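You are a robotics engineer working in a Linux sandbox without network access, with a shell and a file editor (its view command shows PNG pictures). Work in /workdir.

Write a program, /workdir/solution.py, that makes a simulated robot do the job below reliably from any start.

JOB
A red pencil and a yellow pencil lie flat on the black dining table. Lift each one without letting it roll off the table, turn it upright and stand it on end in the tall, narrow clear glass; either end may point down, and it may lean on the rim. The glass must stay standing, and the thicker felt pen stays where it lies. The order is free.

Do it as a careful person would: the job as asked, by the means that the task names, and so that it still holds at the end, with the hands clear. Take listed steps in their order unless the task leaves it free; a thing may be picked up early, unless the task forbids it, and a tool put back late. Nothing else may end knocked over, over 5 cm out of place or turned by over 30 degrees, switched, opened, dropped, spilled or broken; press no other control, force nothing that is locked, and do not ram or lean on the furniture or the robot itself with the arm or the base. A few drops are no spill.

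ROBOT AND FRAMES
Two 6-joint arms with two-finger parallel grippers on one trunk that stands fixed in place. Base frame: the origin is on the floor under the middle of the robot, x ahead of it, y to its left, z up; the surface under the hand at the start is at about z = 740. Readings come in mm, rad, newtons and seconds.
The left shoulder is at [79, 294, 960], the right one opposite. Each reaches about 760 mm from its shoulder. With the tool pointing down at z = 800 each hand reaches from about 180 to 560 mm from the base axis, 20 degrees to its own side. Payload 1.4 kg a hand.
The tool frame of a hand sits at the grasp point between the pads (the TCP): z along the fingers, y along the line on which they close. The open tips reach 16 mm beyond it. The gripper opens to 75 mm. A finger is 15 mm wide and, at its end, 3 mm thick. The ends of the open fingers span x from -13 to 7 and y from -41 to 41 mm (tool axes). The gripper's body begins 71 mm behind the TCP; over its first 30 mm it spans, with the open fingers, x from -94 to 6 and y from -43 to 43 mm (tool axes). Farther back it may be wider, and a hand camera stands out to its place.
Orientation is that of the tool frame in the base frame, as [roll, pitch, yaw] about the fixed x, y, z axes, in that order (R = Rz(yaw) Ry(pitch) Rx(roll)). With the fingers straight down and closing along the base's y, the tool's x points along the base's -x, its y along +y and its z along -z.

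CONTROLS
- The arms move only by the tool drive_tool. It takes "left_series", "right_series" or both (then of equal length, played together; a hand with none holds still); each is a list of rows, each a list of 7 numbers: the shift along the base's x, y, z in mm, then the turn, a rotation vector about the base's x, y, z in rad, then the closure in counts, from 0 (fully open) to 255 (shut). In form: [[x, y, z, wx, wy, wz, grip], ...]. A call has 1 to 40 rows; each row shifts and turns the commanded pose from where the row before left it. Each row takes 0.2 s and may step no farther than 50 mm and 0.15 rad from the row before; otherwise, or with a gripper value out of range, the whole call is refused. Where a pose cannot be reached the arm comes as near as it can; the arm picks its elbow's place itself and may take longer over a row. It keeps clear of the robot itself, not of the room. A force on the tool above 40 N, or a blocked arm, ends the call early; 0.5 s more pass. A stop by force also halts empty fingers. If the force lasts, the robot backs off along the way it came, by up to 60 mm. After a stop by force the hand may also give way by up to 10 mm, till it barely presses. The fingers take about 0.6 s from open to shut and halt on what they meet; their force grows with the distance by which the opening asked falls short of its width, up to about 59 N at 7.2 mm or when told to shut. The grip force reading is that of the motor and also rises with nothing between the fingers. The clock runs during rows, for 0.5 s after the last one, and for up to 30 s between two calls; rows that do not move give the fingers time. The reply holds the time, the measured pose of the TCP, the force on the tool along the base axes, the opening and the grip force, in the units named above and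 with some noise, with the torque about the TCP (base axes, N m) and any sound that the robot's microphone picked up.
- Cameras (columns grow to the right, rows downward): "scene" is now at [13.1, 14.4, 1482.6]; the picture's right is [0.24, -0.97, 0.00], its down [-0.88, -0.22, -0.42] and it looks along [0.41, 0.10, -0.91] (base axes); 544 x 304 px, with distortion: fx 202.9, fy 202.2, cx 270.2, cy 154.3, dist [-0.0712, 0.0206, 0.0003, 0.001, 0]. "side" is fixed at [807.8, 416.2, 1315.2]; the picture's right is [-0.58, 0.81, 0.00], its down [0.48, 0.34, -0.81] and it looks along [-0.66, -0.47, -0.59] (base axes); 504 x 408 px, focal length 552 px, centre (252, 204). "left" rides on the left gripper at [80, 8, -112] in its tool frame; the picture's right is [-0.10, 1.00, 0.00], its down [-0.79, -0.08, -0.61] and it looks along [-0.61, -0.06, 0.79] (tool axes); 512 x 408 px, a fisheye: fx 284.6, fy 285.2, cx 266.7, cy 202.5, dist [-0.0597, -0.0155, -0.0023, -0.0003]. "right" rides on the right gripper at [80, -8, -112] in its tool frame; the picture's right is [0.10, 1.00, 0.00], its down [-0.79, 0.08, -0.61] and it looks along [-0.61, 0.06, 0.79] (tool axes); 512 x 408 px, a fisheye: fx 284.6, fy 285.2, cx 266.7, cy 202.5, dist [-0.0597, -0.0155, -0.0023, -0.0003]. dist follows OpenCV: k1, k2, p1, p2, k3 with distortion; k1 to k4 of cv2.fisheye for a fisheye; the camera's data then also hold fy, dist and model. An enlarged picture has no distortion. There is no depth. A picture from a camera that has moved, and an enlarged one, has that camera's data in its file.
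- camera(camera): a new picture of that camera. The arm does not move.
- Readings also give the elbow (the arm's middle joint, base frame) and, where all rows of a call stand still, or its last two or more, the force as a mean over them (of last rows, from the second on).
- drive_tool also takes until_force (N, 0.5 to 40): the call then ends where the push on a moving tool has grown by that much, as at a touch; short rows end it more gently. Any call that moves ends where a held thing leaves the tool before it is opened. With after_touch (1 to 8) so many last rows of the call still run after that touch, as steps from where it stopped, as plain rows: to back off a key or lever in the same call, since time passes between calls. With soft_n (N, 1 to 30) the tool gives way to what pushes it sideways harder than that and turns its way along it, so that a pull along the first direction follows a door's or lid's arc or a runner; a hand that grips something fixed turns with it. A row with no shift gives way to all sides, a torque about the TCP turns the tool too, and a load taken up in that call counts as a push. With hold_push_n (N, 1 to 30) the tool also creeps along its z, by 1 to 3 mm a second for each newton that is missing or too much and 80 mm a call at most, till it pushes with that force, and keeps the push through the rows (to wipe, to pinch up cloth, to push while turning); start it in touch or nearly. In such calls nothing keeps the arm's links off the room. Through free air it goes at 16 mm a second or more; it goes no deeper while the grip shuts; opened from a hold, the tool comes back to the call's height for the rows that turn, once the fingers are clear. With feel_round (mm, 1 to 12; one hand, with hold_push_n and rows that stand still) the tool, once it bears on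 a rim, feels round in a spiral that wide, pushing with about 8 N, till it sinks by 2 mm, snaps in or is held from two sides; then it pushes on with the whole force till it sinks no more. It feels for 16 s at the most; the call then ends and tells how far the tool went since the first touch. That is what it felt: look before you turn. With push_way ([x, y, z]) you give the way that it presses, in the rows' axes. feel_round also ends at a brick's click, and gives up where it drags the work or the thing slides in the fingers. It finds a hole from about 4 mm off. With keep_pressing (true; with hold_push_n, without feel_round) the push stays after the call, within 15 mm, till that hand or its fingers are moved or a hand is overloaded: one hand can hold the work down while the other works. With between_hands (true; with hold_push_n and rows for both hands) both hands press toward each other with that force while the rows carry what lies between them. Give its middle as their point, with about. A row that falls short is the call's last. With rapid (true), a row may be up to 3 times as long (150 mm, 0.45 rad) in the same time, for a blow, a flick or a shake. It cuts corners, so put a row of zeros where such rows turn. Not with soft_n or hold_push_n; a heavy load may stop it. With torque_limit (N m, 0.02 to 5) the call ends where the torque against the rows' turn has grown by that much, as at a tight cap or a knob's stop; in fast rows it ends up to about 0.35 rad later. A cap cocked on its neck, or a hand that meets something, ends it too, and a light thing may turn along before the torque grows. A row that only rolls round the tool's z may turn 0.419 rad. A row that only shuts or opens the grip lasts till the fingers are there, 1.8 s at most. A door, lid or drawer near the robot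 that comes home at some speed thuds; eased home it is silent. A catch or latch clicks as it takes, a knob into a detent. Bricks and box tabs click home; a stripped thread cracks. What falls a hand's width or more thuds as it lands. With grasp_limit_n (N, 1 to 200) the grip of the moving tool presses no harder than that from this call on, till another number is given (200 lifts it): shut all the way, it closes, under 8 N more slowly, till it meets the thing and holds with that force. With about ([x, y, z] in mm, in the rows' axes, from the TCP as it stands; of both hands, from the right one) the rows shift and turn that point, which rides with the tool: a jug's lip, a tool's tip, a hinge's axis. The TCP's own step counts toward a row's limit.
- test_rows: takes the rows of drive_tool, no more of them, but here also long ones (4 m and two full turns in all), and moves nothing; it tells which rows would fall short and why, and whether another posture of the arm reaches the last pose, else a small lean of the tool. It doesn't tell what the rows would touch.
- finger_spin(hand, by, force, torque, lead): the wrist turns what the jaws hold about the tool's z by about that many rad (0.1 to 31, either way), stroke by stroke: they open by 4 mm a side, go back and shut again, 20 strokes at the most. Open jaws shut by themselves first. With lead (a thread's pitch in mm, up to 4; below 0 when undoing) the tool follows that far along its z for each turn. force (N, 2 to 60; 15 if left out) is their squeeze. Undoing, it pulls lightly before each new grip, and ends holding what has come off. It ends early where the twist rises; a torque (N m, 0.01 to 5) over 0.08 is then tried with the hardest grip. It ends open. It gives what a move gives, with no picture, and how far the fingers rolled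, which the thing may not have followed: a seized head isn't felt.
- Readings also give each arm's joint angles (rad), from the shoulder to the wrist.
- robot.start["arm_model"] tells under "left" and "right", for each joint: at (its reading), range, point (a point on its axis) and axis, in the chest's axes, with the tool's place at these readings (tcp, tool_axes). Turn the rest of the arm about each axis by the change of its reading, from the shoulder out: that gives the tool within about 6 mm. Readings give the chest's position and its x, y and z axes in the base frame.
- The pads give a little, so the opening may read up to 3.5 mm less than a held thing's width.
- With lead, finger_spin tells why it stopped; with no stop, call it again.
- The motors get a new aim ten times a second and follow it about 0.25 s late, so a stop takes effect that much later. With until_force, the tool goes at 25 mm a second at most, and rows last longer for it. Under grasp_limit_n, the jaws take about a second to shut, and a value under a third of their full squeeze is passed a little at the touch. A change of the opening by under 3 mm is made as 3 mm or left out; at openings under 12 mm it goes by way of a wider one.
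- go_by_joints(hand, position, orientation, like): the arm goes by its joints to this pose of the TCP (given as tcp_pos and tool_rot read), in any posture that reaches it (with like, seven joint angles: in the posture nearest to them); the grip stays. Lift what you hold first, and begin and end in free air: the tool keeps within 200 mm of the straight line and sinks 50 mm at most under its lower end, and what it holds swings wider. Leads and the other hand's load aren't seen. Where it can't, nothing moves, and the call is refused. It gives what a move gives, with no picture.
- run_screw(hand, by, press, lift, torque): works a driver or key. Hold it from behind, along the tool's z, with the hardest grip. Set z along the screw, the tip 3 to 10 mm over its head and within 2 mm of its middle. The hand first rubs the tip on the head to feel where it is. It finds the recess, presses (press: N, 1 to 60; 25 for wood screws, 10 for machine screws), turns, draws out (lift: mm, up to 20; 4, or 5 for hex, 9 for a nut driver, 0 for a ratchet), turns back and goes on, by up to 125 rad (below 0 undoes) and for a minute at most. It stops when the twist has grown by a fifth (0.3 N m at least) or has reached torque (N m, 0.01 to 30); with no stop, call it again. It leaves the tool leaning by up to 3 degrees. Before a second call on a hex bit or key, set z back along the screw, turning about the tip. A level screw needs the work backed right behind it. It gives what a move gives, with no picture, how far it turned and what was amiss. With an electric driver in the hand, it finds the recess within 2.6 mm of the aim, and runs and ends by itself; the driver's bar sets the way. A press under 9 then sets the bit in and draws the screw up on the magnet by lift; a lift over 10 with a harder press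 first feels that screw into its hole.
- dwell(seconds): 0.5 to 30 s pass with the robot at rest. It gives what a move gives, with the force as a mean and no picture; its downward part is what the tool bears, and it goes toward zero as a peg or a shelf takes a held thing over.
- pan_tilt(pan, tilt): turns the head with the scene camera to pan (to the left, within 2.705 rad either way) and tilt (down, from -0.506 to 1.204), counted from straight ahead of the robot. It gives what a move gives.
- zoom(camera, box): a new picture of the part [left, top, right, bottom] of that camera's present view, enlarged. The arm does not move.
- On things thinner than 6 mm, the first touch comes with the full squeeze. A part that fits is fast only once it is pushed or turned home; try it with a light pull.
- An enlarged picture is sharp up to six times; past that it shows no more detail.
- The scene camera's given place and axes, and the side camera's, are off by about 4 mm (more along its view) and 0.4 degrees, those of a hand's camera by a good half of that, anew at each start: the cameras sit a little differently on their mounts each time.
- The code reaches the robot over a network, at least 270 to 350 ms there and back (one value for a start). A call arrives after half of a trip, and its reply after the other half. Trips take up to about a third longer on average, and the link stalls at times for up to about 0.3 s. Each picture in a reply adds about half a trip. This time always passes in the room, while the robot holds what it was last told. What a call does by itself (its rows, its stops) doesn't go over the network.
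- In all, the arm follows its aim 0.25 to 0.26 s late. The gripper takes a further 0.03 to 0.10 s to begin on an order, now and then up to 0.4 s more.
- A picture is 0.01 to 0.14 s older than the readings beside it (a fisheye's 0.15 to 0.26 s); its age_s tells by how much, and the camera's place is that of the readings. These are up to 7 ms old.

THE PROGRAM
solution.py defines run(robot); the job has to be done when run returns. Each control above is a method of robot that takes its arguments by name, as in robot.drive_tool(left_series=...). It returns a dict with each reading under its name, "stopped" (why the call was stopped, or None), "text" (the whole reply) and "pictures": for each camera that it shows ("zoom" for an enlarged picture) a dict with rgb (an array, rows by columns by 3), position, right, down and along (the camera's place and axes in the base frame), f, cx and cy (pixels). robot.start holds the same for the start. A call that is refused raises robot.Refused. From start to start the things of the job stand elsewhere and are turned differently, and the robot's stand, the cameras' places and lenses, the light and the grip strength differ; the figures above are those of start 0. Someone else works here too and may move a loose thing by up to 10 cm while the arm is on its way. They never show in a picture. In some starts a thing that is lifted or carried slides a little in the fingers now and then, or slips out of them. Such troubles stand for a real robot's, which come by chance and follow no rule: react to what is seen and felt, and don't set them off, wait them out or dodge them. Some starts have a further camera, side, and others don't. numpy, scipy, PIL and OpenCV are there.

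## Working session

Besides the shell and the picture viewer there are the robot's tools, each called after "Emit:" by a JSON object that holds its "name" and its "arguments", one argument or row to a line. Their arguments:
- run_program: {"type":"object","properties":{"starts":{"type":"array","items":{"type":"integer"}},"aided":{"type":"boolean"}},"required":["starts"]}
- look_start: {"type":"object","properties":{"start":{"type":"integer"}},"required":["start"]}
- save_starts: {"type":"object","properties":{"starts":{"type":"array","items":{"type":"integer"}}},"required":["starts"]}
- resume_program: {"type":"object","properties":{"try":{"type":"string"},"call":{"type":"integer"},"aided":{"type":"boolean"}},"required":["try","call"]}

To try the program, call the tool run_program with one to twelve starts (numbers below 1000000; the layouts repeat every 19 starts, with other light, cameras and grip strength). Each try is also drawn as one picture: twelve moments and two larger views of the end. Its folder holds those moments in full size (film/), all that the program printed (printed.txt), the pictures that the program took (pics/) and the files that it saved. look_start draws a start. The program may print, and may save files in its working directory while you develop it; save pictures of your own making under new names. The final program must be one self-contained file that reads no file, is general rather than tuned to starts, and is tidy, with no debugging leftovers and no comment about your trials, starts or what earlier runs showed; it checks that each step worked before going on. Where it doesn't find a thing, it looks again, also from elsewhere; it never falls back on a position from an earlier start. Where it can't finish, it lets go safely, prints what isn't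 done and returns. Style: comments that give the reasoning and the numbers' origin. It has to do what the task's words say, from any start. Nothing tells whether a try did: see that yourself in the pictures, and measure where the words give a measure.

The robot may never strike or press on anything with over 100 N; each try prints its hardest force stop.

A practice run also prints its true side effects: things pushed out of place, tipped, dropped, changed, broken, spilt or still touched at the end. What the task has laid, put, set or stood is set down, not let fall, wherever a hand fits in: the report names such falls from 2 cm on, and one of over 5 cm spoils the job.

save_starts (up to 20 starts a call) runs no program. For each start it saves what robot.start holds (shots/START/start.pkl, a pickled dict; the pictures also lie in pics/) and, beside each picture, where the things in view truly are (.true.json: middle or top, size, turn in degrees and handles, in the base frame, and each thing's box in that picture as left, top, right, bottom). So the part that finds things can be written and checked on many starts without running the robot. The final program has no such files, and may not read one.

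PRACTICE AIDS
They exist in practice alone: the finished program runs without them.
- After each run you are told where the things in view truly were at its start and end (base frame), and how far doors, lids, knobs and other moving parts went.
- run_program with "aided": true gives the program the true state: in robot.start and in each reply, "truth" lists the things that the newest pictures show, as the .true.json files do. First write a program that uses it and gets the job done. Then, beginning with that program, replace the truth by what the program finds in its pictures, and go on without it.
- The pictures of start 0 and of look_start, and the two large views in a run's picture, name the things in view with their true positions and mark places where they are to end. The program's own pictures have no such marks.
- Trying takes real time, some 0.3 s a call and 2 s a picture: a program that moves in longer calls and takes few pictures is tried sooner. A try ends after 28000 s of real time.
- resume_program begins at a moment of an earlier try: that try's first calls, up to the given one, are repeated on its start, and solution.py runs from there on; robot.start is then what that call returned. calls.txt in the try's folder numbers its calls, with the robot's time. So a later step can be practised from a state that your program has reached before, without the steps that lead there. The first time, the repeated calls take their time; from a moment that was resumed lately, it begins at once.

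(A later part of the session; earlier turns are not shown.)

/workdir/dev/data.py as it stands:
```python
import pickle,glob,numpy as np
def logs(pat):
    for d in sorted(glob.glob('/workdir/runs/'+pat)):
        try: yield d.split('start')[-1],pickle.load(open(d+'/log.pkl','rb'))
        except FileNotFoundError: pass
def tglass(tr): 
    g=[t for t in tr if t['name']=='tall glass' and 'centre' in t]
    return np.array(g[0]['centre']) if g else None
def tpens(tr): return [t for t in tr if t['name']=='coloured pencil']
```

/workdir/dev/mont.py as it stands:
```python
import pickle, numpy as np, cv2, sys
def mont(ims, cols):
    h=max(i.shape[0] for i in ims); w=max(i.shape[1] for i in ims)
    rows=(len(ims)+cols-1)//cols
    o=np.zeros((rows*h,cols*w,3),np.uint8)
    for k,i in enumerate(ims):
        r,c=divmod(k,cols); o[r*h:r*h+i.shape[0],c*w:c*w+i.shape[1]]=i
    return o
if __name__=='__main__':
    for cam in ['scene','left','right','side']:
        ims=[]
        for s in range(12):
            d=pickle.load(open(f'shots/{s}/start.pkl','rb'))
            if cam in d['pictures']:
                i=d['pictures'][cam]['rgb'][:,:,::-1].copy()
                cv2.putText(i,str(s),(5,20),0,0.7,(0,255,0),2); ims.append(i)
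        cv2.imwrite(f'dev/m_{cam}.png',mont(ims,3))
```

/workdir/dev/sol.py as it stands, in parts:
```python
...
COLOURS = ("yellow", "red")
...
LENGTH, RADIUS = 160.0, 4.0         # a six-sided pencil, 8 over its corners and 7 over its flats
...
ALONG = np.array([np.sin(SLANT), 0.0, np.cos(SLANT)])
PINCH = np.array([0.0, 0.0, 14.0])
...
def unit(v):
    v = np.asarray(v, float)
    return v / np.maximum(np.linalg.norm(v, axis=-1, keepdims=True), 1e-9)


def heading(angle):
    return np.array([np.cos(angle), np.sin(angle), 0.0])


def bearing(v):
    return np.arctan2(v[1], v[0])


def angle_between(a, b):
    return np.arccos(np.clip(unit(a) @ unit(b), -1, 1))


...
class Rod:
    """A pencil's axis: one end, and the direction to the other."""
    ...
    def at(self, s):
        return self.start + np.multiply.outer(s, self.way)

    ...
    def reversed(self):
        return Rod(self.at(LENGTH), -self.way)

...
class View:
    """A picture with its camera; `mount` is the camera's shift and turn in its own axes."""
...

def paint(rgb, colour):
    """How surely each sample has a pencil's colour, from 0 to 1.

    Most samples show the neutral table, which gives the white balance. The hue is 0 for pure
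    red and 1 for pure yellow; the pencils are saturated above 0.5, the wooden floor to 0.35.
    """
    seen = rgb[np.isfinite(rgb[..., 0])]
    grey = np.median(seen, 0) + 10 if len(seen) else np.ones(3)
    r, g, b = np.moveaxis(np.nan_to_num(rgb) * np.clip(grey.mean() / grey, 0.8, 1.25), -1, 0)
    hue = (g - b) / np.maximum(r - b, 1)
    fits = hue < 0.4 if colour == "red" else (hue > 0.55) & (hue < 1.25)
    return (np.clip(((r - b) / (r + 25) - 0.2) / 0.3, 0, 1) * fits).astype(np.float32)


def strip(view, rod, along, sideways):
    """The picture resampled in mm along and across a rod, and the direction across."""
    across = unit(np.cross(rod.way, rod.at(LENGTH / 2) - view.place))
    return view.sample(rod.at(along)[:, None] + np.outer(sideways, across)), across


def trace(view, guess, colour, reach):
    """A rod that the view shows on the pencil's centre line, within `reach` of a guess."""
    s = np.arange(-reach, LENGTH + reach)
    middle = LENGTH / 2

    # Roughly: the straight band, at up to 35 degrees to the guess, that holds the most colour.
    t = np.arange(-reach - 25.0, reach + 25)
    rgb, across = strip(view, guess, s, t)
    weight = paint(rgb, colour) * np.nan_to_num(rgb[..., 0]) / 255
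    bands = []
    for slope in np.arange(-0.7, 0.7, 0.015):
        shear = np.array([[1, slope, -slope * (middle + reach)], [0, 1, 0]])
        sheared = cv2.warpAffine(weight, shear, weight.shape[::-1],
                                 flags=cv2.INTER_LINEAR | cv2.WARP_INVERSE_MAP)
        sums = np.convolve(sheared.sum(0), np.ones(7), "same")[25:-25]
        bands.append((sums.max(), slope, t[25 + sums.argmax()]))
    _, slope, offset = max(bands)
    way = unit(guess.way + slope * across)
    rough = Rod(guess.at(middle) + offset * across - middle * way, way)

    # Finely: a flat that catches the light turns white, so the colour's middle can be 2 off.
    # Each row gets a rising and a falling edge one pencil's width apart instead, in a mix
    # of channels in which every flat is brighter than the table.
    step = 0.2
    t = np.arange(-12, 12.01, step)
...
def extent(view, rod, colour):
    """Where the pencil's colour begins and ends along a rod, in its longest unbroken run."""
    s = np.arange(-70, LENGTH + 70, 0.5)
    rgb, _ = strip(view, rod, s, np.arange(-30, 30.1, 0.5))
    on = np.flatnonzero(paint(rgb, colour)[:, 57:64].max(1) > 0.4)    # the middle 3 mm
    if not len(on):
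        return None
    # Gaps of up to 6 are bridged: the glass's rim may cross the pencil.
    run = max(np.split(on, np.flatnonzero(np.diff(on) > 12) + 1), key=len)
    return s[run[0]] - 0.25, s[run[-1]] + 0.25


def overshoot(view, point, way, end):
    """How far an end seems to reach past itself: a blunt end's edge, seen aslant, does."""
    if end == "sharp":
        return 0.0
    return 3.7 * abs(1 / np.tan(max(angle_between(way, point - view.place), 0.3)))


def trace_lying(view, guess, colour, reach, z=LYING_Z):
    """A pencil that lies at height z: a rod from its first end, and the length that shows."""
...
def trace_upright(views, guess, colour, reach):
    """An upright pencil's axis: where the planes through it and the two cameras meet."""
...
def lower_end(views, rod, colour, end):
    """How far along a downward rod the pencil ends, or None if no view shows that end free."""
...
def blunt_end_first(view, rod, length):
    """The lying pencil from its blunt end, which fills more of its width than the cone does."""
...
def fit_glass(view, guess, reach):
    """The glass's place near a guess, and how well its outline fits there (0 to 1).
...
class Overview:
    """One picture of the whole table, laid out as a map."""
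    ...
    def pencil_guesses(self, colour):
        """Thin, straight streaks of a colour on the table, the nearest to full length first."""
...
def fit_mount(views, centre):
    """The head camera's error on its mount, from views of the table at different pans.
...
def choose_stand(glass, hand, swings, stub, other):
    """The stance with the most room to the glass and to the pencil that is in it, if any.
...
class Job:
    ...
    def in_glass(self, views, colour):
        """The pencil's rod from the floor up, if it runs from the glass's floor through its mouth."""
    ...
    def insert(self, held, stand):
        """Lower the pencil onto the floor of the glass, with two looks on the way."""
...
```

```bash
cd /workdir; cat > dev/t17.py <<'E'
import sys,time; sys.path.insert(0,'dev')
from data import *; from sol import *
np.set_printoptions(precision=1,suppress=True,linewidth=220)
def pose(e,h): return np.array(e[3][h+'_tcp_pos']),Rotation.from_euler('xyz',e[3][h+'_tool_rot']).as_matrix()
def trod(t):
    y=np.radians(t['yaw']); d=heading(y); d=d*(-np.sign(d[1])); return Rod(np.r_[t['centre'][:2],LYING_Z]-80*d,d)
for s,log in logs('006*'):
    G=tglass(log[1][4])*[1,1,0]; t0=time.time()
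    M=fit_mount([View(log[k][2]) for k in (1,7,10)],G)
    F=[fit_glass(View(log[k][2],M),G+[8,-6,0],25) for k in (2,6,9)]
    print(s,'mount',M[:3],np.degrees(M[3:]),'glass',[((f[0]-G)[:2],round(float(f[1]),2)) for f in F],'%.1f'%(time.time()-t0))
    dg=(F[1][0]+F[2][0])/2-G
    o=Overview(View(log[1][2],M)); P=sorted(tpens(log[1][4]),key=lambda t:t['centre'][1]); out=''
    for k,c,t in zip((3,4),COLOURS,P):
        g=o.pencil_guesses(c)[0]; v=View(log[k][2],M); rod,L=trace_lying(v,g,c,30); r=blunt_end_first(v,rod,L); tr=trod(t)
        out+=f' {c} {L:.1f} {(r.start-tr.start)[:2]} {np.degrees(angle_between(r.way,tr.way)):.1f}'
    print('   ',out)
    for i,e in enumerate(log):
        if e[0] in('hover60','hover20','down'):
            h=e[1]; c,end=('yellow','sharp') if h=='right' else ('red','blunt')
            p,R=pose(e,h); t=min(tpens(e[4]),key=lambda t:np.linalg.norm(np.array(t['centre'])-p)); tr=trod(t)
            if end=='sharp': tr=tr.reversed()
            z=(p+R@PINCH)[2] if e[0]=='down' else LYING_Z
            v=View(e[2]); rod,L=trace_lying(v,Rod(np.r_[tr.start[:2],z],tr.way),c,30,z)
            if rod is None: print('    ',e[0],h,'NONE'); continue
            st=rod.at(overshoot(v,rod.start,rod.way,end))
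            print('    ',e[0].ljust(8),h.ljust(6),'%.0f'%L,(st-tr.start),'%.1f'%np.degrees(bearing(rod.way)-bearing(tr.way)),'pinch-from-end',((p+R@PINCH)-st)@np.c_[rod.way,np.cross(UP,rod.way)])
E
python dev/t17.py 2>&1 | cut -c1-220
```

```text
113 mount [ 2.3 -0.2 -6.9] [ 0.2 -0.2 -0.2] glass [(array([-0.9, -0.9]), 0.7), (array([-0.9, -0.5]), 0.79), (array([-1.3, -0.3]), 0.64)] 0.5
     yellow 161.0 [-0.8  0.1] 0.1 red 160.5 [-0.8  0.1] 0.1
     hover60  right  137 [2.1 1.7 0. ] 0.6 pinch-from-end [21.  -1.3]
     hover20  right  124 [0.6 1.7 0. ] 0.7 pinch-from-end [21.1 -2. ]
     down     right  116 [0.1 3.3 1.9] 0.7 pinch-from-end [21.   0.9]
     hover60  left   127 [-1.1 -1.3  0. ] -3.0 pinch-from-end [8.8 5.8]
     hover20  left   114 [-1.7 -1.2  0. ] -3.1 pinch-from-end [10.8  6.8]
     down     left   108 [-2.1 -1.9  1.6] -3.0 pinch-from-end [12.7  2.5]
114 mount [-4.8 -1.7 -3.4] [ 0.1 -0.   0. ] glass [(array([-1.9, -0.1]), 0.76), (array([-1.7,  0.1]), 0.84), (array([-1.9,  0.1]), 0.74)] 0.4
     yellow 160.5 [-1.3  0.8] 0.1 red 161.0 [-0.9  0.5] 0.0
     hover60  right  144 [-1.5 -2.7  0. ] -1.3 pinch-from-end [25.7 -3.6]
     hover20  right  127 [-1.   0.3  0. ] -1.3 pinch-from-end [23.5 -3.3]
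     down     right  120 [-0.9  0.3 -2.6] -1.1 pinch-from-end [24.2  0.5]
     hover60  left   132 [-2.4  1.   0. ] -2.8 pinch-from-end [14.8  4.9]
     hover20  left   118 [-2.4  2.2  0. ] -2.8 pinch-from-end [15.9  4.6]
     down     left   112 [-2.5  0.6  0.8] -3.1 pinch-from-end [15.4  4.4]
115 mount [ 2.3 -1.3 10.4] [ 0.  -0.3  0.1] glass [(array([-1.9,  0.5]), 0.66), (array([-2.1,  0.9]), 0.69), (array([-2.3,  0.7]), 0.58)] 0.4
     yellow 161.0 [-1.6  1.5] 0.1 red 160.0 [-1.9  0.8] 0.1
     hover60  right  144 [-7.1 -2.1  0. ] -0.2 pinch-from-end [26.9 -8.5]
     hover20  right  104 [-4.7 -1.2  0. ] -0.5 pinch-from-end [-10.9 -71. ]
     hover60  right  142 [-7.5 -1.7  0. ] 0.4 pinch-from-end [ 25.5 -10.1]
     hover20  right  128 [-6.5 -0.5  0. ] 0.5 pinch-from-end [24.3 -9.7]
     down     right  118 [-5.8  1.2 -2.3] 0.5 pinch-from-end [24.1 -5.2]
     hover60  left   134 [4.1 1.1 0. ] -2.2 pinch-from-end [15.3 -0.7]
     hover20  left   119 [1.4 0.9 0. ] -2.1 pinch-from-end [14.5  4. ]
     down     left   110 [-0.8 -1.4 -0.4] -2.2 pinch-from-end [13.5  0.7]
116 mount [ 1.2 -2.7  2.4] [-0.3 -0.1  0.3] glass [(array([-1.7, -1.1]), 0.82), (array([-1.7, -0.9]), 0.83), (array([-1.9, -1.1]), 0.75)] 0.3
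     yellow 161.0 [-1.6 -0.3] 0.1 red 161.0 [-1.2 -0.7] 0.1
     hover60  right  135 [0.9 2.8 0. ] 1.9 pinch-from-end [18.5 -3.6]
     hover20  right  122 [0.8 1.3 0. ] 1.8 pinch-from-end [19.1 -4. ]
     down     right  118 [0.7 2.3 1.1] 1.8 pinch-from-end [22.8 -0.6]
     hover60  left   131 [0.9 1.2 0. ] -0.8 pinch-from-end [12.9  1.4]
     hover20  left   118 [0.5 0.9 0. ] -0.8 pinch-from-end [13.2  2.9]
     down     left   114 [0.4 1.1 0.9] -0.8 pinch-from-end [17.  -0.3]
117 mount [ 2.8 -0.9  6.7] [-0.1  0.1 -0.2] glass [(array([1.3, 0.1]), 0.83), (array([1.1, 0.3]), 0.86), (array([0.7, 0.5]), 0.73)] 0.4
     yellow 25.5 [ -0.  -65.2] 0.6 red 160.5 [0.9 0.5] 0.0
     hover60  right  134 [-5.8  5.6  0. ] 4.6 pinch-from-end [18.2 -8.3]
     hover20  right  118 [-3.4  7.   0. ] 4.7 pinch-from-end [17.  -5.9]
     down     right  112 [-1.8  6.6 -3.4] 4.8 pinch-from-end [18.4 -2.8]
     hover60  left   136 [ 2.9 -0.8  0. ] 1.2 pinch-from-end [15.9 -3.5]
     hover20  left   122 [ 2.7 -2.1  0. ] 1.2 pinch-from-end [14.2 -3.1]
     down     left   112 [ 2.3 -1.8 -1.9] 1.3 pinch-from-end [14.2 -1.6]
118 mount [-4.1  0.6  1.4] [0.4 0.1 0.1] glass [(array([-0.5, -0.1]), 0.92), (array([-0.5, -0.3]), 0.93), (array([-0.3,  0.1]), 0.78)] 0.4
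     yellow 161.0 [-0.6  1.2] 0.0 red 160.5 [-0.5  0. ] 0.0
     hover60  right  139 [-1.2 -0.2  0. ] 2.3 pinch-from-end [23.6 -6.6]
     hover20  right  124 [-0.8  0.8  0. ] 2.3 pinch-from-end [22.1 -7.7]
     down     right  118 [-0.8  1.8 -1.7] 2.5 pinch-from-end [23.7 -0.5]
     hover60  left   130 [ 3.1 -0.3  0. ] 1.9 pinch-from-end [11.5  0.9]
     hover20  left   118 [ 2.2 -0.1  0. ] 2.0 pinch-from-end [12.2  1.3]
     down     left   110 [ 1.4 -1.3  1.7] 2.0 pinch-from-end [12.3 -1.5]
119 mount [-3.8  1.4 -7.9] [-0.4  0.   0.3] glass [(array([-1.1, -0.1]), 0.82), (array([-1.1, -0.1]), 0.87), (array([-1.5, -0.1]), 0.77)] 0.4
     yellow 161.5 [-1.   0.9] 0.1 red 160.5 [-1.3  0. ] 0.0
     hover60  right  148 [-2.3 -7.2  0. ] -1.4 pinch-from-end [32.4 -4.9]
     hover20  right  132 [-2.4 -3.7  0. ] -1.3 pinch-from-end [28.9 -4.8]
     down     right  125 [-2.7 -5.1 -4.1] -1.3 pinch-from-end [30.3 -2.3]
     hover60  left   128 [-1.8 -2.8  0. ] 0.3 pinch-from-end [10.8  5. ]
     hover20  left   116 [-1.6 -1.6  0. ] 0.4 pinch-from-end [11.7  4.3]
     down     left   108 [-1.3 -2.7  0.9] 0.3 pinch-from-end [11.  1.]
120 mount [-0.3 -0.2  3.3] [ 0.   0.1 -0.6] glass [(array([-1.9,  1.1]), 0.77), (array([-2.1,  1.1]), 0.84), (array([-1.9,  0.9]), 0.73)] 0.4
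     yellow 160.5 [-1.1  1.6] 0.1 red 161.0 [-2.   1.4] 0.1
     hover60  right  145 [ 8.2 -1.3  0. ] -1.4 pinch-from-end [25.1  8.2]
     hover20  right  130 [ 5.1 -0.8  0. ] -1.4 pinch-from-end [25.2  3.1]
     down     right  121 [3.  0.7 0.9] -1.4 pinch-from-end [23.9  4.6]
     hover60  left   139 [2.5 6.  0. ] 2.5 pinch-from-end [20.1 -2.9]
     hover20  left   125 [0.8 5.2 0. ] 2.4 pinch-from-end [19.6 -0.5]
     down     left   116 [0.2 3.  0.6] 2.2 pinch-from-end [18.7 -0.6]
121 mount [-0.2  0.8 -3.3] [ 0.   0.1 -0.3] glass [(array([-1.3, -0.1]), 0.81), (array([-0.7,  0.1]), 0.85), (array([-1.5,  0.3]), 0.73)] 0.4
     yellow 159.5 [-1.2  0.4] 0.0 red 161.0 [-1.3  0.4] 0.0
     hover60  right  142 [ 1.6 -3.7  0. ] 1.0 pinch-from-end [25.6 -2.9]
     hover20  right  126 [-0.8 -2.2  0. ] 1.1 pinch-from-end [24.2 -6.2]
     down     right  120 [-2.1 -0.2 -0.8] 1.1 pinch-from-end [25.1 -2.8]
     hover60  left   134 [4.7 3.7 0. ] 2.1 pinch-from-end [14.9 -3.7]
     hover20  left   121 [4.2 3.8 0. ] 2.1 pinch-from-end [15.7 -1.9]
     down     left   116 [3.7 3.2 0.3] 2.1 pinch-from-end [17.8 -4.2]
122 mount [-2.1 -0.6 -2.8] [ 0.1 -0.3 -0.2] glass [(array([0.1, 0.9]), 0.82), (array([0.5, 0.9]), 0.88), (array([-0.3,  0.9]), 0.72)] 0.3
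     yellow 161.0 [0.2 1.6] 0.1 red 161.0 [0.1 1.9] 0.0
     hover60  right  139 [-4.7  1.4  0. ] -2.8 pinch-from-end [21.8 -6.2]
     hover20  right  124 [-0.7  1.9  0. ] -2.9 pinch-from-end [21.3 -2.2]
     down     right  118 [ 1.3  2.8 -2.6] -2.8 pinch-from-end [21.5  2.8]
     hover60  left   128 [-0.6 -0.3  0. ] 0.5 pinch-from-end [10.5  2.2]
     hover20  left   115 [ 0.5 -0.1  0. ] 0.5 pinch-from-end [11.3  1.6]
     down     left   112 [ 1.1 -0.3 -0.1] 0.5 pinch-from-end [14.9 -0.9]
123 mount [-1.4  8.7  9.6] [ 0.2 -0.2 -0.1] glass [(array([-1.1, -0.9]), 0.83), (array([-0.5, -0.7]), 0.87), (array([-1.3, -0.9]), 0.82)] 0.4
     yellow 158.5 [-0.6 -0.6] 0.0 red 160.5 [-0.9 -0.5] 0.1
     hover60  right  146 [ 1.  -3.3  0. ] -0.7 pinch-from-end [28.8 -1.9]
     hover20  right  140 [ 1. -2.  0.] -0.9 pinch-from-end [ 15.3 -72.5]
     hover60  right  147 [-0.  -3.8  0. ] -0.8 pinch-from-end [30.1 -4. ]
     hover20  right  132 [-2.  -3.7  0. ] -0.8 pinch-from-end [29.6 -5.8]
     down     right  124 [-2.3 -3.8 -0.3] -0.7 pinch-from-end [28.6 -2.3]
     hover60  left   125 [-7. -4.  0.] -3.7 pinch-from-end [ 8.4 10.5]
     hover20  left   110 [-5.7 -5.2  0. ] -3.7 pinch-from-end [7.4 9.5]
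     down     left   106 [-4.4 -4.5 -3.9] -3.6 pinch-from-end [9.8 6.1]
124 mount [ 6.2 -0.9  4.1] [-0.   0.1  0.2] glass [(array([-1.1,  0.5]), 0.8), (array([-1.1,  0.3]), 0.86), (array([-1.1, -0.5]), 0.74)] 0.3
     yellow 161.0 [-0.8  1.3] 0.1 red 160.5 [-1.2  1.2] 0.0
     hover60  right  136 [-1.9  2.8  0. ] 1.1 pinch-from-end [18.9 -3.3]
     hover20  right  122 [-0.6  2.8  0. ] 1.1 pinch-from-end [18.8 -1.8]
     down     right  116 [ 0.4  3.2 -0.8] 1.1 pinch-from-end [21.  -1.6]
     hover60  left   132 [3.4 1.6 0. ] 2.9 pinch-from-end [12.8 -1.5]
     hover20  left   120 [2.  1.9 0. ] 3.0 pinch-from-end [14.1 -0.1]
     down     left   112 [1.2 0.6 0.3] 3.0 pinch-from-end [14.9 -0.8]
```

```bash
cd /workdir; python - <<'E'
import sys; sys.path.insert(0,'dev')
from data import *; from sol import *
from mont import mont
ims=[]
for s,log in logs('006*'):
    if s in('117','123','121'):
        ims.append(log[3][2]['rgb'][:,:,::-1]); 
        o=Overview(View(log[1][2])); v=View(log[3][2]); g=o.pencil_guesses('yellow')[0]; r=trace(v,g,'yellow',30)
        rgb,_=strip(v,r,np.array([40.,80,120]),np.arange(-5,5.1,1)); print(s,rgb.astype(int)[1].tolist(),np.median(v.rgb.reshape(-1,3),0))
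cv2.imwrite('dev/t.png',mont(ims,3))
E
```

```text
117 [[94, 68, 50], [236, 225, 216], [255, 249, 238], [254, 250, 238], [255, 250, 217], [254, 242, 158], [254, 239, 140], [254, 241, 145], [136, 110, 51], [58, 33, 18], [58, 38, 29]] [96. 84. 81.]
121 [[61, 47, 34], [84, 72, 41], [216, 221, 192], [214, 218, 195], [216, 221, 197], [217, 215, 159], [212, 196, 87], [215, 195, 76], [214, 195, 81], [35, 21, 3], [39, 28, 20]] [69. 64. 60.]
123 [[69, 52, 37], [93, 80, 68], [248, 252, 235], [246, 255, 229], [248, 254, 229], [250, 247, 179], [243, 220, 87], [242, 217, 74], [232, 213, 87], [72, 60, 11], [44, 30, 19]] [78. 71. 65.]
```

View /workdir/dev/t.png

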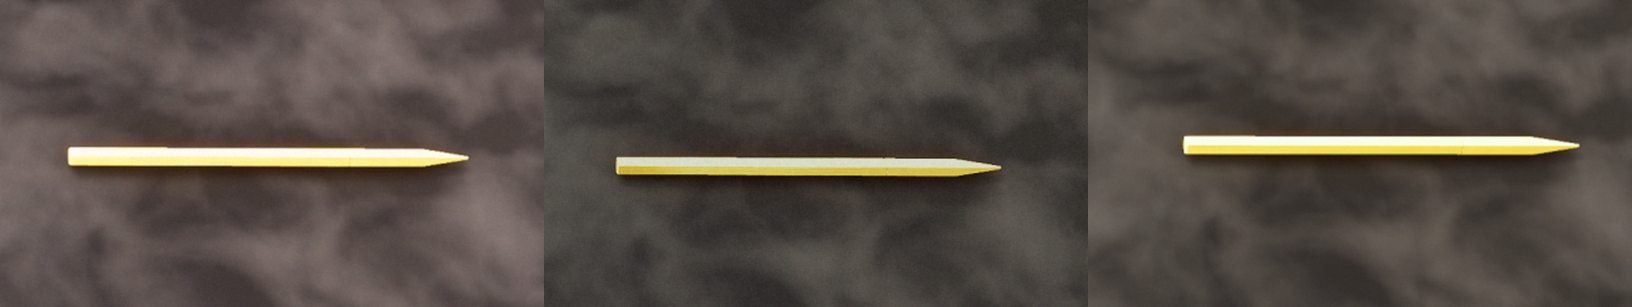

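```bash
cd /workdir; python - <<'E'
p='dev/sol.py'; s=open(p).read()
old=s[s.index('def paint(rgb, colour):'):s.index('def strip(view')]
new='''def paint(rgb, colour):
    """How surely each sample has a pencil's colour, from 0 to 1.

    Most samples show the neutral table, which gives the white balance. The hue is 0 for pure
    red and 1 for pure yellow; the pencils are saturated above 0.5, the wooden floor to 0.35.
    The dark table makes the cameras overexpose, which clips the cast and halves the saturation.
    """
    seen = rgb[np.isfinite(rgb[..., 0])]
    grey = np.median(seen, 0) + 10 if len(seen) else np.ones(3)
    rgb = np.nan_to_num(rgb)
    burnt = np.clip((rgb[..., 0] - 225) / 25, 0, 1)
    balance = np.clip(grey.mean() / grey, 0.8, 1.25) ** (1 - burnt[..., None])
    r, g, b = np.moveaxis(rgb * balance, -1, 0)
    hue = (g - b) / np.maximum(r - b, 1)
    fits = hue < 0.4 if colour == "red" else (hue > 0.55 + 0.15 * burnt) & (hue < 1.25)
    saturation = (r - b) / (r + 25) * (1 + 0.5 * burnt)
    return (np.clip((saturation - 0.2) / 0.3, 0, 1) * fits).astype(np.float32)


'''
s=s.replace(old,new)
s=s.replace('''        sums = np.convolve(sheared.sum(0), np.ones(7), "same")[25:-25]
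''','''        sums = np.convolve(sheared.sum(0), np.ones(7), "same")
        sums = sums[25:-25] - np.maximum(sums[13:-37], sums[37:-13])
''')
s=s.replace("# Roughly: the straight band, at up to 35 degrees to the guess, that holds the most colour.",
"# Roughly: the straight band, at up to 35 degrees to the guess, that holds the most colour\n    # beyond what lies 12 to either side of it.")
s=s.replace('''    on = np.flatnonzero(paint(rgb, colour)[:, 57:64].max(1) > 0.4)    # the middle 3 mm
''','''    painted = paint(rgb, colour)
    # The middle 4 mm are to have the colour, and not also both flanks 8 away, as the floor would.
    on = np.flatnonzero(painted[:, 56:65].max(1) - painted[:, [44, 76]].min(1) > 0.4)
''')
open(p,'w').write(s)
E
python dev/t17.py 2>&1 | grep -E "yellow|NONE" | cut -c1-220; python dev/t15.py | cut -c60-170
cat > dev/t18.py <<'E'
import sys,time; sys.path.insert(0,'dev')
from data import *; from sol import *
np.set_printoptions(precision=1,suppress=True,linewidth=220)
def pose(e,h): return np.array(e[3][h+'_tcp_pos']),Rotation.from_euler('xyz',e[3][h+'_tool_rot']).as_matrix()
class J(Job):
    def __init__(s): pass
for s,log in logs('006*'):
    G=tglass(log[1][4])*[1,1,0]
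    M=fit_mount([View(log[k][2]) for k in (1,7,10)],G)
    g0=np.mean([fit_glass(View(log[k][2],M),G,10)[0] for k in (6,9)],0); dg=g0-G
    for i,e in enumerate(log):
        if e[0]=='lift': h=e[1]
        if e[0] in('beside','above','half','low','after') and e[1]=='scenez' and log[i-1][0]==e[0]:
            col,g,low=('yellow',25,'blunt') if h=='right' else('red',15,'sharp')
            V=[View(log[k][2],M) for k in(i-1,i)]; t0=time.time()
            F=[fit_glass(v,g0,14) for v in V]; gs=' '.join('%s %.2f'%((f[0]-g0)[:2],f[1]) for f in F)
            if e[0]=='after':
                j=J(); j.glass=g0; o=''
                for c in COLOURS:
                    r=j.in_glass(V,c)
                    if r is None: o+=f' {c} -'; continue
                    tr=min(tpens(e[4]),key=lambda t:np.linalg.norm(np.array(t['centre'])-r.at(80)))
                    o+=f" {c} err {(r.at(80)-tr['centre']-dg)} tilt {np.degrees(np.arccos(r.way[2])):.1f}/{90-tr['tilt']}"
                print(s,'after',o,gs,[t['centre'][2] for t in tpens(e[4])]); continue
            p,R=pose(e,h); guess=Rod(p+R@(PINCH-g*ALONG),R@ALONG)
            r=trace_upright(V,guess,col,50)
            if r is None: print(s,e[0],col,'none',e[3][h+'_gripper_width'],gs); continue
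            end=lower_end(V,r,col,low)
            tr=min(tpens(e[4]),key=lambda t:np.linalg.norm(np.array(t['centre'])-guess.at(80)))
            if end is not None: r=Rod(r.at(end-LENGTH),r.way)
            print(s,e[0].ljust(6),col.ljust(6),'err',r.at(80)-tr['centre']-dg,'noend' if end is None else '','tilt %.1f'%np.degrees(np.arccos(-r.way[2])),90-tr['tilt'],gs)
E
python dev/t18.py | cut -c1-200
```

```text
     yellow 161.0 [-0.9  0.2] 0.0 red 160.5 [-0.8  0.1] 0.1
     yellow 160.5 [-1.3  0.7] 0.1 red 161.0 [-0.9  0.4] 0.1
     yellow 161.0 [-1.5  1.5] 0.0 red 160.0 [-1.9  0.8] 0.1
     yellow 161.0 [-1.6 -0.3] 0.1 red 161.0 [-1.2 -0.7] 0.1
     yellow 159.5 [0.9 0.6] 0.0 red 161.0 [0.9 0.8] 0.0
     yellow 160.5 [-0.6  1. ] 0.0 red 160.5 [-0.5  0. ] 0.0
     yellow 161.0 [-1.   0.9] 0.1 red 160.5 [-1.3  0. ] 0.0
     yellow 160.5 [-1.1  1.7] 0.1 red 161.0 [-2.   1.8] 0.1
     yellow 159.5 [-1.2  0.4] 0.0 red 161.0 [-1.3  0.4] 0.0
     yellow 161.0 [0.2 1.6] 0.1 red 161.0 [0.1 1.8] 0.0
     yellow 159.0 [-0.6 -0.1] 0.0 red 160.5 [-0.9 -0.5] 0.1
     yellow 161.0 [-0.8  0.9] 0.0 red 161.0 [-1.2  1.3] 0.0
0 [[array([ 3.9, -4. ])], [array([2.9, 1. ])]] 3162 0.2 0.3
0 [[array([-4.7, -6. ])], [array([ -3.8, -14. ])]] 1451 0.1 0.2
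0 [[array([0.3, 1. ])], [array([-0.6, -1. ])]] 3084 0.1 0.2
0 [[array([-6.3,  1. ])], [array([-6.8, -3. ])]] 1480 0.1 0.2
0 [[array([ 1.2, -3. ])], [array([ 0.6, -7. ])]] 1262 0.1 0.2
0 [[array([-4.2, -0. ])], [array([-6.8, -0. ])]] 1476 0.2 0.3
0 [[array([-10.2,   5. ])], [array([-9.,  7.])]] 1591 0.1 0.2
0 [[array([ 2.7, -3. ])], [array([-0.1, -0. ])]] 1515 0.1 0.2
0 [[array([-0.8,  4. ])], [array([-2.,  2.])]] 1521 0.1 0.2
[[array([2., 3.])], [array([-0.8,  0. ])]] 1387 0.1 0.2
0 [[array([-4.8, -2.9])], [array([-3.7,  2. ])]] 1391 0.1 0.2
0 [[array([0.7, 3. ])], [array([ 2.1, -1. ])]] 1277 0.1 0.2
4 [[array([-6.9, -1. ])], [array([-5.2, -2. ])]] 1432 0.1 0.4
.15 [[array([-6., -2.])], [array([-5.7, -5. ])]] 970 0.1 0.4
.12 [[array([-4.9, -5. ])], [array([-5.5, -2. ])]] 1501 0.1 0.4
1 [[array([-0.3, -2. ])], [array([-2.5, -2. ])]] 1664 0.1 0.4
array([-3.9,  5. ])], [array([-0.8,  5. ])]] 1368 0.1 0.4
3 [[array([-7.,  0.])], [array([-9.5, -3. ])]] 1296 0.1 0.4
1 [[array([ 8.3, -2. ])], [array([ 5.9, -4. ])]] 3112 0.1 0.4
6 [[array([-4.6,  6. ])], [array([-2.2,  7. ])]] 982 0.1 0.4
5 [[array([-4.2,  3. ])], [array([-2.6,  3. ])]] 1309 0.1 0.4
6 [[array([-4.5, -4. ])], [array([-3.9, -4. ])]] 3025 0.1 0.4
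0 [[array([ 2.3, -8. ])], [array([ 2.5, -4. ])]] 1396 0.1 0.4
[[array([-3., 11.])], [array([-4.1, 12. ])]] 1442 0.1 0.4
113 beside yellow err [-0.4  0.7 -0.8]  tilt 3.3 3 [0.1 0.3] 0.63 [ 0.3 -0.1] 0.75
113 above  yellow err [-1.2 -0.1  1.2]  tilt 3.4 3 [ 0.3 -0.1] 0.76 [0.1 0.1] 0.64
113 half   yellow err [-0.6  0.   0.2]  tilt 2.5 2 [0.1 0.1] 0.62 [ 0.3 -0.1] 0.75
113 low    yellow err [-0.1 -0.2 -1.2]  tilt 2.3 2 [ 0.1 -0.1] 0.67 [-0.1 -0.1] 0.56
113 after  yellow err [-0.7 -0.2 -1.1] tilt 9.4/10 red - [0.1 0.1] 0.55 [-0.1 -0.1] 0.72 [744.0, 829.0]
113 beside red    err [-1.  -0.4  0.3]  tilt 4.1 2 [0.1 0.1] 0.69 [0.1 0.1] 0.55
113 above  red    err [-4.6  0.3  3. ]  tilt 3.4 2 [ 0.1 -0.1] 0.56 [0.3 0.1] 0.69
113 half   red    err [-1.5  0.1  3.5]  tilt 2.8 2 [0.1 0.1] 0.70 [-0.1  0.1] 0.56
113 low    red    err [ 0.7 -0.1 -0.6]  tilt 3.3 2 [0.1 0.1] 0.62 [0.3 0.1] 0.67
113 after  yellow err [-0.1 -0.1 -0.9] tilt 8.7/9 red err [ 0.1  0.7 -0.2] tilt 13.5/13 [ 0.1 -0.1] 0.67 [0.1 0.1] 0.53 [827.0, 829.0]
114 beside yellow err [-0.1  0.8 -2.1]  tilt 2.7 -2 [ 0.1 -0.1] 0.71 [0.3 0.1] 0.85
114 above  yellow err [-1.4 -0.7  1.6]  tilt 2.7 -3 [0.1 0.1] 0.84 [-0.1 -0.1] 0.70
114 half   yellow err [-0.4  0.5 -0.7]  tilt 3.7 -3 [-0.1 -0.1] 0.66 [0.3 0.1] 0.81
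114 low    yellow err [ 0.7  0.2 -0.2]  tilt 3.7 -3 [0.9 0.3] 0.62 [ 0.3 -1.1] 0.56
114 after  yellow err [ 0.8  0.5 -1.6] tilt 14.7/-14 red - [-0.1 -0.1] 0.68 [-0.1 -0.1] 0.78 [744.0, 828.0]
114 beside red    err [-1.3 -0.   2.7]  tilt 3.0 1 [0.1 0.1] 0.77 [-0.3 -0.1] 0.64
114 above  red    err [-1.3 -0.1 -0.7]  tilt 2.7 2 [-0.1 -0.1] 0.65 [0.1 0.1] 0.75
114 half   red    err [ 0.5  0.2 -1.4]  tilt 2.2 1 [0.5 0.3] 0.75 [-0.1  0.1] 0.62
114 low    red    err [ 0.7  0.3 -1.8]  tilt 1.9 1 [-0.1  0.1] 0.57 [0.3 0.3] 0.67
114 after  yellow err [-0.2  0.7 -1.5] tilt 14.4/-14 red err [ 0.5  0.1 -0.1] tilt 9.6/4 [0.1 0.1] 0.70 [-0.3  0.1] 0.66 [828.0, 828.0]
115 beside yellow err [-0.4  0.2 -0.5]  tilt 2.3 -2 [ 0.1 -0.1] 0.54 [0.1 0.1] 0.67
115 above  yellow err [-1.2  0.2  1.1]  tilt 2.2 -2 [0.3 0.1] 0.64 [ 0.3 -0.3] 0.54
115 half   yellow err [ 0.2 -0.2  0.5]  tilt 2.9 -2 [ 0.1 -0.1] 0.54 [0.1 0.1] 0.63
115 low    yellow err [-0.3  0.1 -0.6]  tilt 3.1 -3 [ 0.3 -0.1] 0.55 [-0.1 -0.3] 0.50
115 after  yellow err [ 0.2  0.8 -1.6] tilt 14.5/-14 red - [ 0.1 -0.1] 0.56 [0.1 0.1] 0.62 [744.0, 828.0]
115 beside red    err [-0.4 -0.1  0.9]  tilt 5.1 -1 [ 0.5 -0.1] 0.56 [ 0.1 -0.1] 0.56
115 above  red    err [-1.5  0.4  0.9]  tilt 3.7 0 [ 0.3 -0.3] 0.53 [0.5 0.1] 0.57
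115 half   red    err [-0.6 -0.1  0.6]  tilt 4.0 0 [0.3 0.1] 0.57 [ 0.5 -0.1] 0.53
115 low    red    err [ 0.4 -0.1 -1.1]  tilt 4.0 0 [ 0.5 -0.1] 0.50 [0.3 0.1] 0.53
115 after  yellow err [ 0.7  0.6 -1.5] tilt 14.5/-14 red err [ 0.2  0.  -0.8] tilt 15.2/10 [0.1 0.1] 0.58 [ 0.1 -0.1] 0.56 [827.0, 828.0]
116 beside yellow err [-1.5  0.5  0.3]  tilt 2.4 2 [ 0.1 -0.1] 0.71 [0.1 0.3] 0.83
116 above  yellow err [-2.5  0.4  0.1]  tilt 2.1 2 [0.3 0.3] 0.80 [ 0.1 -0.1] 0.74
116 half   yellow err [-0.9 -0.4  0. ]  tilt 1.1 1 [-0.1 -0.1] 0.69 [0.3 0.1] 0.79
116 low    yellow err [-0.4 -0.3 -0.1]  tilt 1.2 1 [ 0.3 -0.3] 0.68 [-0.3 -0.1] 0.54
116 after  yellow err [-0.3  0.1 -0. ] tilt 0.4/0 red - [-0.1 -0.1] 0.71 [ 0.5 -0.1] 0.79 [744.0, 829.0]
116 beside red    err [-0.4 -0.5 -0.2]  tilt 2.8 3 [ 0.3 -0.1] 0.77 [-0.1 -0.1] 0.71
116 above  red    err [-1.9  0.3 -0.6]  tilt 2.3 3 [ 0.1 -0.1] 0.70 [ 0.3 -0.3] 0.76
116 half   red    err [-0.2  0.3 -1. ]  tilt 1.7 2 [ 0.3 -0.3] 0.74 [ 0.1 -0.1] 0.66
116 low    red    err [0.8 0.3 4.3] noend tilt 1.7 2 [-0.1 -0.1] 0.57 [0.7 0.1] 0.55
116 after  yellow err [ 0.4 -0.1 -1. ] tilt 12.7/-13 red err [ 5.3 -2.3  0. ] tilt 12.8/13 [-0.1  0.3] 0.64 [-0.1 -0.1] 0.66 [827.0, 828.0]
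117 beside red    err [ 1.2 -0.2 -0.7]  tilt 0.5 -1 [0.1 0.1] 0.73 [ 0.5 -0.1] 0.83
117 above  red    err [ 0.3  0.2 -1. ]  tilt 1.0 0 [ 0.3 -0.1] 0.84 [-0.1 -0.1] 0.73
117 half   red    err [-0.9 -0.1 -0.6]  tilt 2.0 -1 [ 0.1 -0.1] 0.71 [ 0.5 -0.3] 0.82
117 low    red    err [-0.5 -0.3  0.9]  tilt 1.7 -1 [ 0.1 -0.1] 0.71 [-0.3  0.1] 0.67
117 after  yellow - red err [-0.5 -0.3 -0.4] tilt 10.7/-10 [-0.1 -0.1] 0.69 [ 0.3 -0.1] 0.80 [828.0, 744.0]
118 beside yellow err [-1.   0.3 -1.7]  tilt 1.8 -1 [ 0.1 -0.1] 0.79 [ 0.1 -0.1] 0.90
118 above  yellow err [-1.3 -0.1 -0.4]  tilt 1.5 0 [-0.1 -0.3] 0.89 [0.1 0.1] 0.77
118 half   yellow err [ 0.5  0.3 -2. ]  tilt 1.7 -1 [ 0.3 -0.1] 0.74 [ 0.1 -0.1] 0.88
118 low    yellow err [ 0.1  0.6 -2.1]  tilt 1.7 -1 [ 0.1 -0.3] 0.75 [-0.1 -0.3] 0.56
118 after  yellow err [-0.3 -0.5 -0. ] tilt 0.3/0 red - [-0.1 -0.1] 0.75 [ 0.1 -0.3] 0.90 [744.0, 829.0]
118 beside red    err [ 0.4  0.2 -2.7]  tilt 3.6 4 [-0.1 -0.1] 0.87 [ 0.1 -0.3] 0.74
118 above  red    err [-1.  -0.  -0.5]  tilt 3.8 4 [0.1 0.1] 0.73 [-0.1 -0.1] 0.87
118 half   red    err [-0.5  0.5 -0.3]  tilt 3.4 3 [-0.1 -0.3] 0.77 [-0.1  0.1] 0.69
118 low    red    err [ 0.9 -0.1 -2.2]  tilt 3.6 3 [ 0.3 -0.1] 0.60 [ 0.3 -0.3] 0.61
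118 after  yellow err [ 0.5 -0.2 -0.8] tilt 12.3/-8 red err [-0.9  0.7 -0.2] tilt 16.2/11 [0.1 0.1] 0.75 [-0.7 -0.3] 0.67 [826.0, 828.0]
119 beside yellow err [ 0.9  0.3 -3.2]  tilt 1.7 -2 [ 0.1 -0.1] 0.77 [0.3 0.3] 0.85
119 above  yellow err [ 0.2  0.4 -1.4]  tilt 1.7 -2 [0.3 0.3] 0.86 [-0.1 -0.1] 0.76
119 half   yellow err [ 0.8 -0.3 -0.7]  tilt 2.6 -2 [ 0.1 -0.1] 0.72 [0.5 0.3] 0.84
119 low    yellow err [ 0.7  0.3 -1.4]  tilt 2.6 -2 [0.7 0.1] 0.72 [ 0.3 -1.3] 0.61
119 after  yellow err [ 0.5 -0.1 -1.4] tilt 14.2/-14 red - [-0.3 -0.1] 0.72 [0.1 0.3] 0.78 [744.0, 828.0]
119 beside red    err [ 0.6  0.5 -2.2]  tilt 3.1 3 [0.5 0.1] 0.77 [-0.1  0.1] 0.68
119 above  red    err [-0.5 -0.1 -1.5]  tilt 3.4 3 [0.1 0.1] 0.73 [0.3 0.1] 0.76
119 half   red    err [ 0.1  0.3 -1.7]  tilt 3.0 3 [0.3 0.1] 0.77 [-0.1 -0.1] 0.69
119 low    red    err [ 0.6  0.2 -2.1]  tilt 3.2 3 [-0.3  0.1] 0.62 [0.5 0.1] 0.59
119 after  yellow err [ 0.5  0.7 -1.4] tilt 14.1/-14 red err [ 1.1 -0.4 -0.3] tilt 18.8/18 [ 0.5 -0.1] 0.68 [-0.1  0.1] 0.64 [825.0, 828.0]
120 beside yellow err [ 0.1 -0.2 -1.5]  tilt 3.2 2 [ 0.3 -0.1] 0.72 [0.3 0.1] 0.85
120 above  yellow err [-1.  -0.6  0.8]  tilt 2.5 3 [0.3 0.1] 0.84 [ 0.1 -0.1] 0.71
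120 half   yellow err [-0.2 -0.3  0.3]  tilt 2.1 2 [ 0.3 -0.1] 0.67 [0.5 0.1] 0.79
120 low    yellow err [ 0.9  0.2 -1. ]  tilt 2.2 2 [0.3 0.1] 0.70 [ 0.1 -0.1] 0.58
120 after  yellow err [ 0.4  0.3 -1.4] tilt 10.9/11 red - [ 0.1 -0.1] 0.67 [0.1 0.3] 0.78 [744.0, 829.0]
121 beside yellow err [ 1.2  0.1 -2.2]  tilt 4.1 1 [ 0.1 -0.1] 0.73 [ 0.3 -0.1] 0.84
121 above  yellow err [-0.2  0.2 -0.3]  tilt 3.4 2 [ 0.3 -0.1] 0.81 [-0.3 -0.1] 0.70
121 half   yellow err [-0.5  0.4  0.4]  tilt 2.8 1 [-0.3 -0.1] 0.69 [ 0.5 -0.1] 0.79
121 low    yellow err [ 0.4  0.1 -0.3]  tilt 2.7 1 [ 0.1 -0.1] 0.71 [ 0.3 -1.1] 0.59
121 after  yellow err [-0.5  0.6 -1.3] tilt 10.3/5 red - [-0.3 -0.1] 0.64 [ 0.1 -0.1] 0.77 [744.0, 829.0]
121 beside red    err [ 0.6 -0.4 -1.5]  tilt 2.3 2 [0.3 0.3] 0.74 [0.1 0.1] 0.63
121 above  red    err [-1.9 -0.3  0.5]  tilt 3.0 2 [-0.1 -0.1] 0.63 [ 0.5 -0.1] 0.76
121 half   red    err [-2.1 -0.5  5.8]  tilt 2.8 2 [0.3 0.1] 0.76 [-0.3 -0.1] 0.61
121 low    red    err [ 0.3 -0.3 -1.7]  tilt 3.1 2 [-0.3 -0.1] 0.59 [-0.1 -0.1] 0.67
121 after  yellow err [-0.9  0.4 -1.2] tilt 9.8/5 red err [ 0.1  0.3 -0.6] tilt 14.8/6 [ 0.3 -0.1] 0.73 [-0.3 -0.1] 0.64 [827.0, 829.0]
122 beside yellow err [-0.6  0.5 -0.8]  tilt 6.2 -5 [-0.1  0.1] 0.71 [0.3 0.1] 0.87
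122 above  yellow err [-2.9  0.2  2.2]  tilt 6.1 -5 [0.3 0.1] 0.87 [-0.5  0.1] 0.72
122 half   yellow err [-0.6  0.4 -0.4]  tilt 6.7 -6 [-0.3  0.1] 0.66 [0.5 0.1] 0.84
122 low    yellow err [-0.1  0.3 -0.2]  tilt 6.7 -6 [0.5 0.3] 0.70 [ 0.1 -0.9] 0.56
122 after  yellow err [-0.4  0.3 -0.9] tilt 15.5/-15 red - [-0.3  0.3] 0.69 [0.1 0.1] 0.81 [744.0, 827.0]
122 beside red    err [-1.7  0.4  1.6]  tilt 1.1 -1 [0.5 0.1] 0.79 [-0.1  0.3] 0.68
122 above  red    err [-1.5 -0.1  1.2]  tilt 1.6 -1 [-0.3  0.3] 0.69 [0.3 0.1] 0.79
122 half   red    err [-1.7 -0.1  0.6]  tilt 2.0 -1 [0.3 0.3] 0.77 [-0.3  0.3] 0.65
122 low    red    err [-0.   0.6 -1.1]  tilt 2.2 -1 [-0.1  0.3] 0.61 [0.5 0.1] 0.64
122 after  yellow err [-0.1  0.8 -0.8] tilt 15.1/-15 red err [-0.4  0.3 -0.3] tilt 10.3/-10 [0.3 0.3] 0.78 [-0.5  0.3] 0.65 [828.0, 827.0]
123 beside yellow err [-0.9  0.5 -0. ]  tilt 4.1 4 [ 0.1 -0.1] 0.78 [0.3 0.1] 0.86
123 above  yellow err [-1.4  0.4  0.4]  tilt 4.1 4 [0.5 0.1] 0.83 [0.1 0.1] 0.78
123 half   yellow err [ 0.2  0.1 -1.1]  tilt 3.4 4 [0.3 0.1] 0.76 [0.5 0.1] 0.83
123 low    yellow err [ 0.4 -0.1 -1.4]  tilt 3.4 4 [0.5 0.1] 0.68 [-0.1 -0.1] 0.59
123 after  yellow err [ 0.2 -0.1 -1.4] tilt 10.8/11 red - [-0.1  0.1] 0.74 [-0.1  0.3] 0.80 [744.0, 829.0]
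```

```bash
cd /workdir; df -h . | tail -1; du -sh runs; ls runs/006_start113 runs/006_start113/pics | head -30; head -20 runs/006_start113/calls.txt | cut -c1-200
cat > dev/wrap.py <<'E'


_run = run


def run(robot):
    import pickle, sys
    log = [("start", {}, dict(robot.start), [])]

    class Proxy:
        start = robot.start
        Refused = robot.Refused

        def __getattr__(self, name):
            def call(**kw):
                stack, f = [], sys._getframe(1)
                while f is not None and f.f_code.co_name != "run":
                    stack.append(f.f_code.co_name)
                    f = f.f_back
                try:
                    reply = getattr(robot, name)(**kw)
                except robot.Refused as e:
                    log.append((name, kw, {"refused": str(e)}, stack[::-1]))
                    raise
                log.append((name, kw, dict(reply), stack[::-1]))
                return reply
            return call

    try:
        _run(Proxy())
    finally:
        pickle.dump(log, open("log.pkl", "wb"))
E
cat > dev/t19.py <<'E'
import sys,time; sys.path.insert(0,'dev')
from data import *; from sol import *
np.set_printoptions(precision=1,suppress=True,linewidth=220)
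G=np.array([490.,-5,0])
for hand in HANDS:
  for stub in (15,25):
    t=time.time(); st=choose_stand(G,hand,np.radians([60]),stub,None); print(hand,stub,st.foot,'%.1f'%st.score,st.axes@ALONG*100)
    for foot,mouth in (([6,0],[26,0]),([6,0],[0,26]),([6,0],[0,-26]),([6,0],[6,0]),([-17,0],[26,0]),([0,0],[-26,0]),([0,0],[-10,24])):
        o=Rod(G+[*foot,FLOOR_Z],unit([*(np.array(mouth)-foot),130]))
        t=time.time(); st=choose_stand(G,hand,np.radians([60,48,75,90]),stub,o); print('   ',foot,mouth,'->',st.foot,'%.1f'%st.score,-st.axes@ALONG*130,'%.0f'%np.degrees(bearing(st.axes[:,2])),'%.2fs'%(time.time()-t))
E
python dev/t19.py
```

```text
/dev/vda        252G  2.5G   79G   4% /
1.1G	runs
runs/006_start113:
calls.txt
film
film.png
full.txt
log.pkl
pics
printed.txt
solution.py

runs/006_start113/pics:
000_left.json
000_left.png
000_right.json
000_right.png
000_scene.json
000_scene.png
000_side.json
000_side.png
005_scene.json
005_scene.png
006_zoom.json
006_zoom.png
007_zoom.json
007_zoom.png
008_zoom.json
008_zoom.png
009_zoom.json
009_zoom.png
011_scene.json
1 2.1 s drive_tool
2 4.3 s drive_tool
3 5.8 s pan_tilt
4 6.2 s camera
5 6.7 s zoom
6 7.2 s zoom
7 7.7 s zoom
8 8.2 s zoom
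9 10.4 s pan_tilt
10 10.7 s camera
11 11.2 s zoom
12 11.7 s zoom
13 14.7 s pan_tilt
14 15.0 s camera
15 15.5 s zoom
16 16.0 s zoom
17 20.0 s drive_tool
18 21.9 s drive_tool
19 22.2 s camera
20 23.8 s drive_tool
left 15 [  5.4  -2.6 749. ] 6.6 [ -8.3   4.  -99.6]
    [6, 0] [26, 0] -> [ -8.7   5.  749. ] 8.3 [  4.5  -7.7 129.7] -61 0.29s
    [6, 0] [0, 26] -> [-10.   0. 749.] 6.7 [ -4.5  -7.7 129.7] -47 0.32s
    [6, 0] [0, -26] -> [ -8.7   5.  749. ] 8.3 [  4.5  -7.7 129.7] -61 0.34s
    [6, 0] [6, 0] -> [ -8.7   5.  749. ] 7.0 [ -7.7  -4.5 129.7] -60 0.33s
    [-17, 0] [26, 0] -> [  0.   12.5 749. ] 5.3 [  8.9   0.  129.7] -62 0.35s
    [0, 0] [-26, 0] -> [ 10.8   6.2 749. ] 5.8 [  4.5  -7.7 129.7] -61 0.33s
    [0, 0] [-10, 24] -> [ 10.8  -6.3 760.2] 0.1 [  0.   -8.9 129.7] -60 0.33s
left 25 [  5.4  -2.6 758.4] 1.9 [ -8.3   4.  -99.6]
    [6, 0] [26, 0] -> [ -8.7  -5.  750.1] 7.7 [  7.7  -4.5 129.7] -61 0.33s
    [6, 0] [0, 26] -> [-10.    0.  758.3] 2.1 [ -4.5  -7.7 129.7] -47 0.28s
    [6, 0] [0, -26] -> [ -5.    8.7 750.6] 7.2 [  4.5  -7.7 129.7] -61 0.34s
    [6, 0] [6, 0] -> [-10.    0.  755.6] 3.1 [  0.    8.9 129.7] -61 0.34s
    [-17, 0] [26, 0] -> [ -6.3 -10.8 751.4] 3.5 [  7.7  -4.5 129.7] -61 0.33s
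    [0, 0] [-26, 0] -> [  6.3  10.8 752.3] 3.4 [ -0.   -8.9 129.7] -75 0.33s
    [0, 0] [-10, 24] -> [ 10.8  -6.3 770.2] -4.9 [  0.   -8.9 129.7] -60 0.34s
right 15 [  5.5   2.5 749. ] 6.6 [ -8.3  -3.8 -99.6]
    [6, 0] [26, 0] -> [ -8.7   5.  749. ] 8.3 [  4.5   7.7 129.7] 59 0.33s
    [6, 0] [0, 26] -> [ -8.7  -5.  749. ] 8.3 [  4.5   7.7 129.7] 59 0.33s
    [6, 0] [0, -26] -> [-10.   0. 749.] 6.7 [ -4.5   7.7 129.7] 46 0.33s
    [6, 0] [6, 0] -> [ -8.7  -5.  749. ] 7.0 [ -7.7   4.5 129.7] 58 0.28s
    [-17, 0] [26, 0] -> [ -0.  -12.5 749. ] 5.3 [  8.9   0.  129.7] 60 0.32s
    [0, 0] [-26, 0] -> [  6.3 -10.8 749. ] 5.8 [  4.5   7.7 129.7] 59 0.33s
    [0, 0] [-10, 24] -> [-10.8  -6.2 749. ] 5.8 [  4.5   7.7 129.7] 59 0.33s
right 25 [  5.5   2.5 758.4] 1.9 [ -8.3  -3.8 -99.6]
    [6, 0] [26, 0] -> [ -5.   -8.7 750.6] 7.2 [  4.5   7.7 129.7] 59 0.32s
    [6, 0] [0, 26] -> [ -5.   -8.7 750.6] 7.2 [  4.5   7.7 129.7] 59 0.32s
    [6, 0] [0, -26] -> [-10.    0.  758.3] 2.0 [ -4.5   7.7 129.7] 46 0.33s
    [6, 0] [6, 0] -> [-10.    0.  755.6] 3.1 [  0.   -8.9 129.7] 60 0.32s
    [-17, 0] [26, 0] -> [ -6.2  10.8 751.4] 3.5 [  7.7   4.5 129.7] 60 0.32s
    [0, 0] [-26, 0] -> [  6.3 -10.8 752.2] 3.4 [ -0.    8.9 129.7] 74 0.33s
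    [0, 0] [-10, 24] -> [ -6.3 -10.8 751.6] 4.5 [  4.5   7.7 129.7] 59 0.33s
```

```bash
cd /workdir; cat dev/sol.py dev/wrap.py > solution.py; python -c "import solution"
```

```text
(no output)
```

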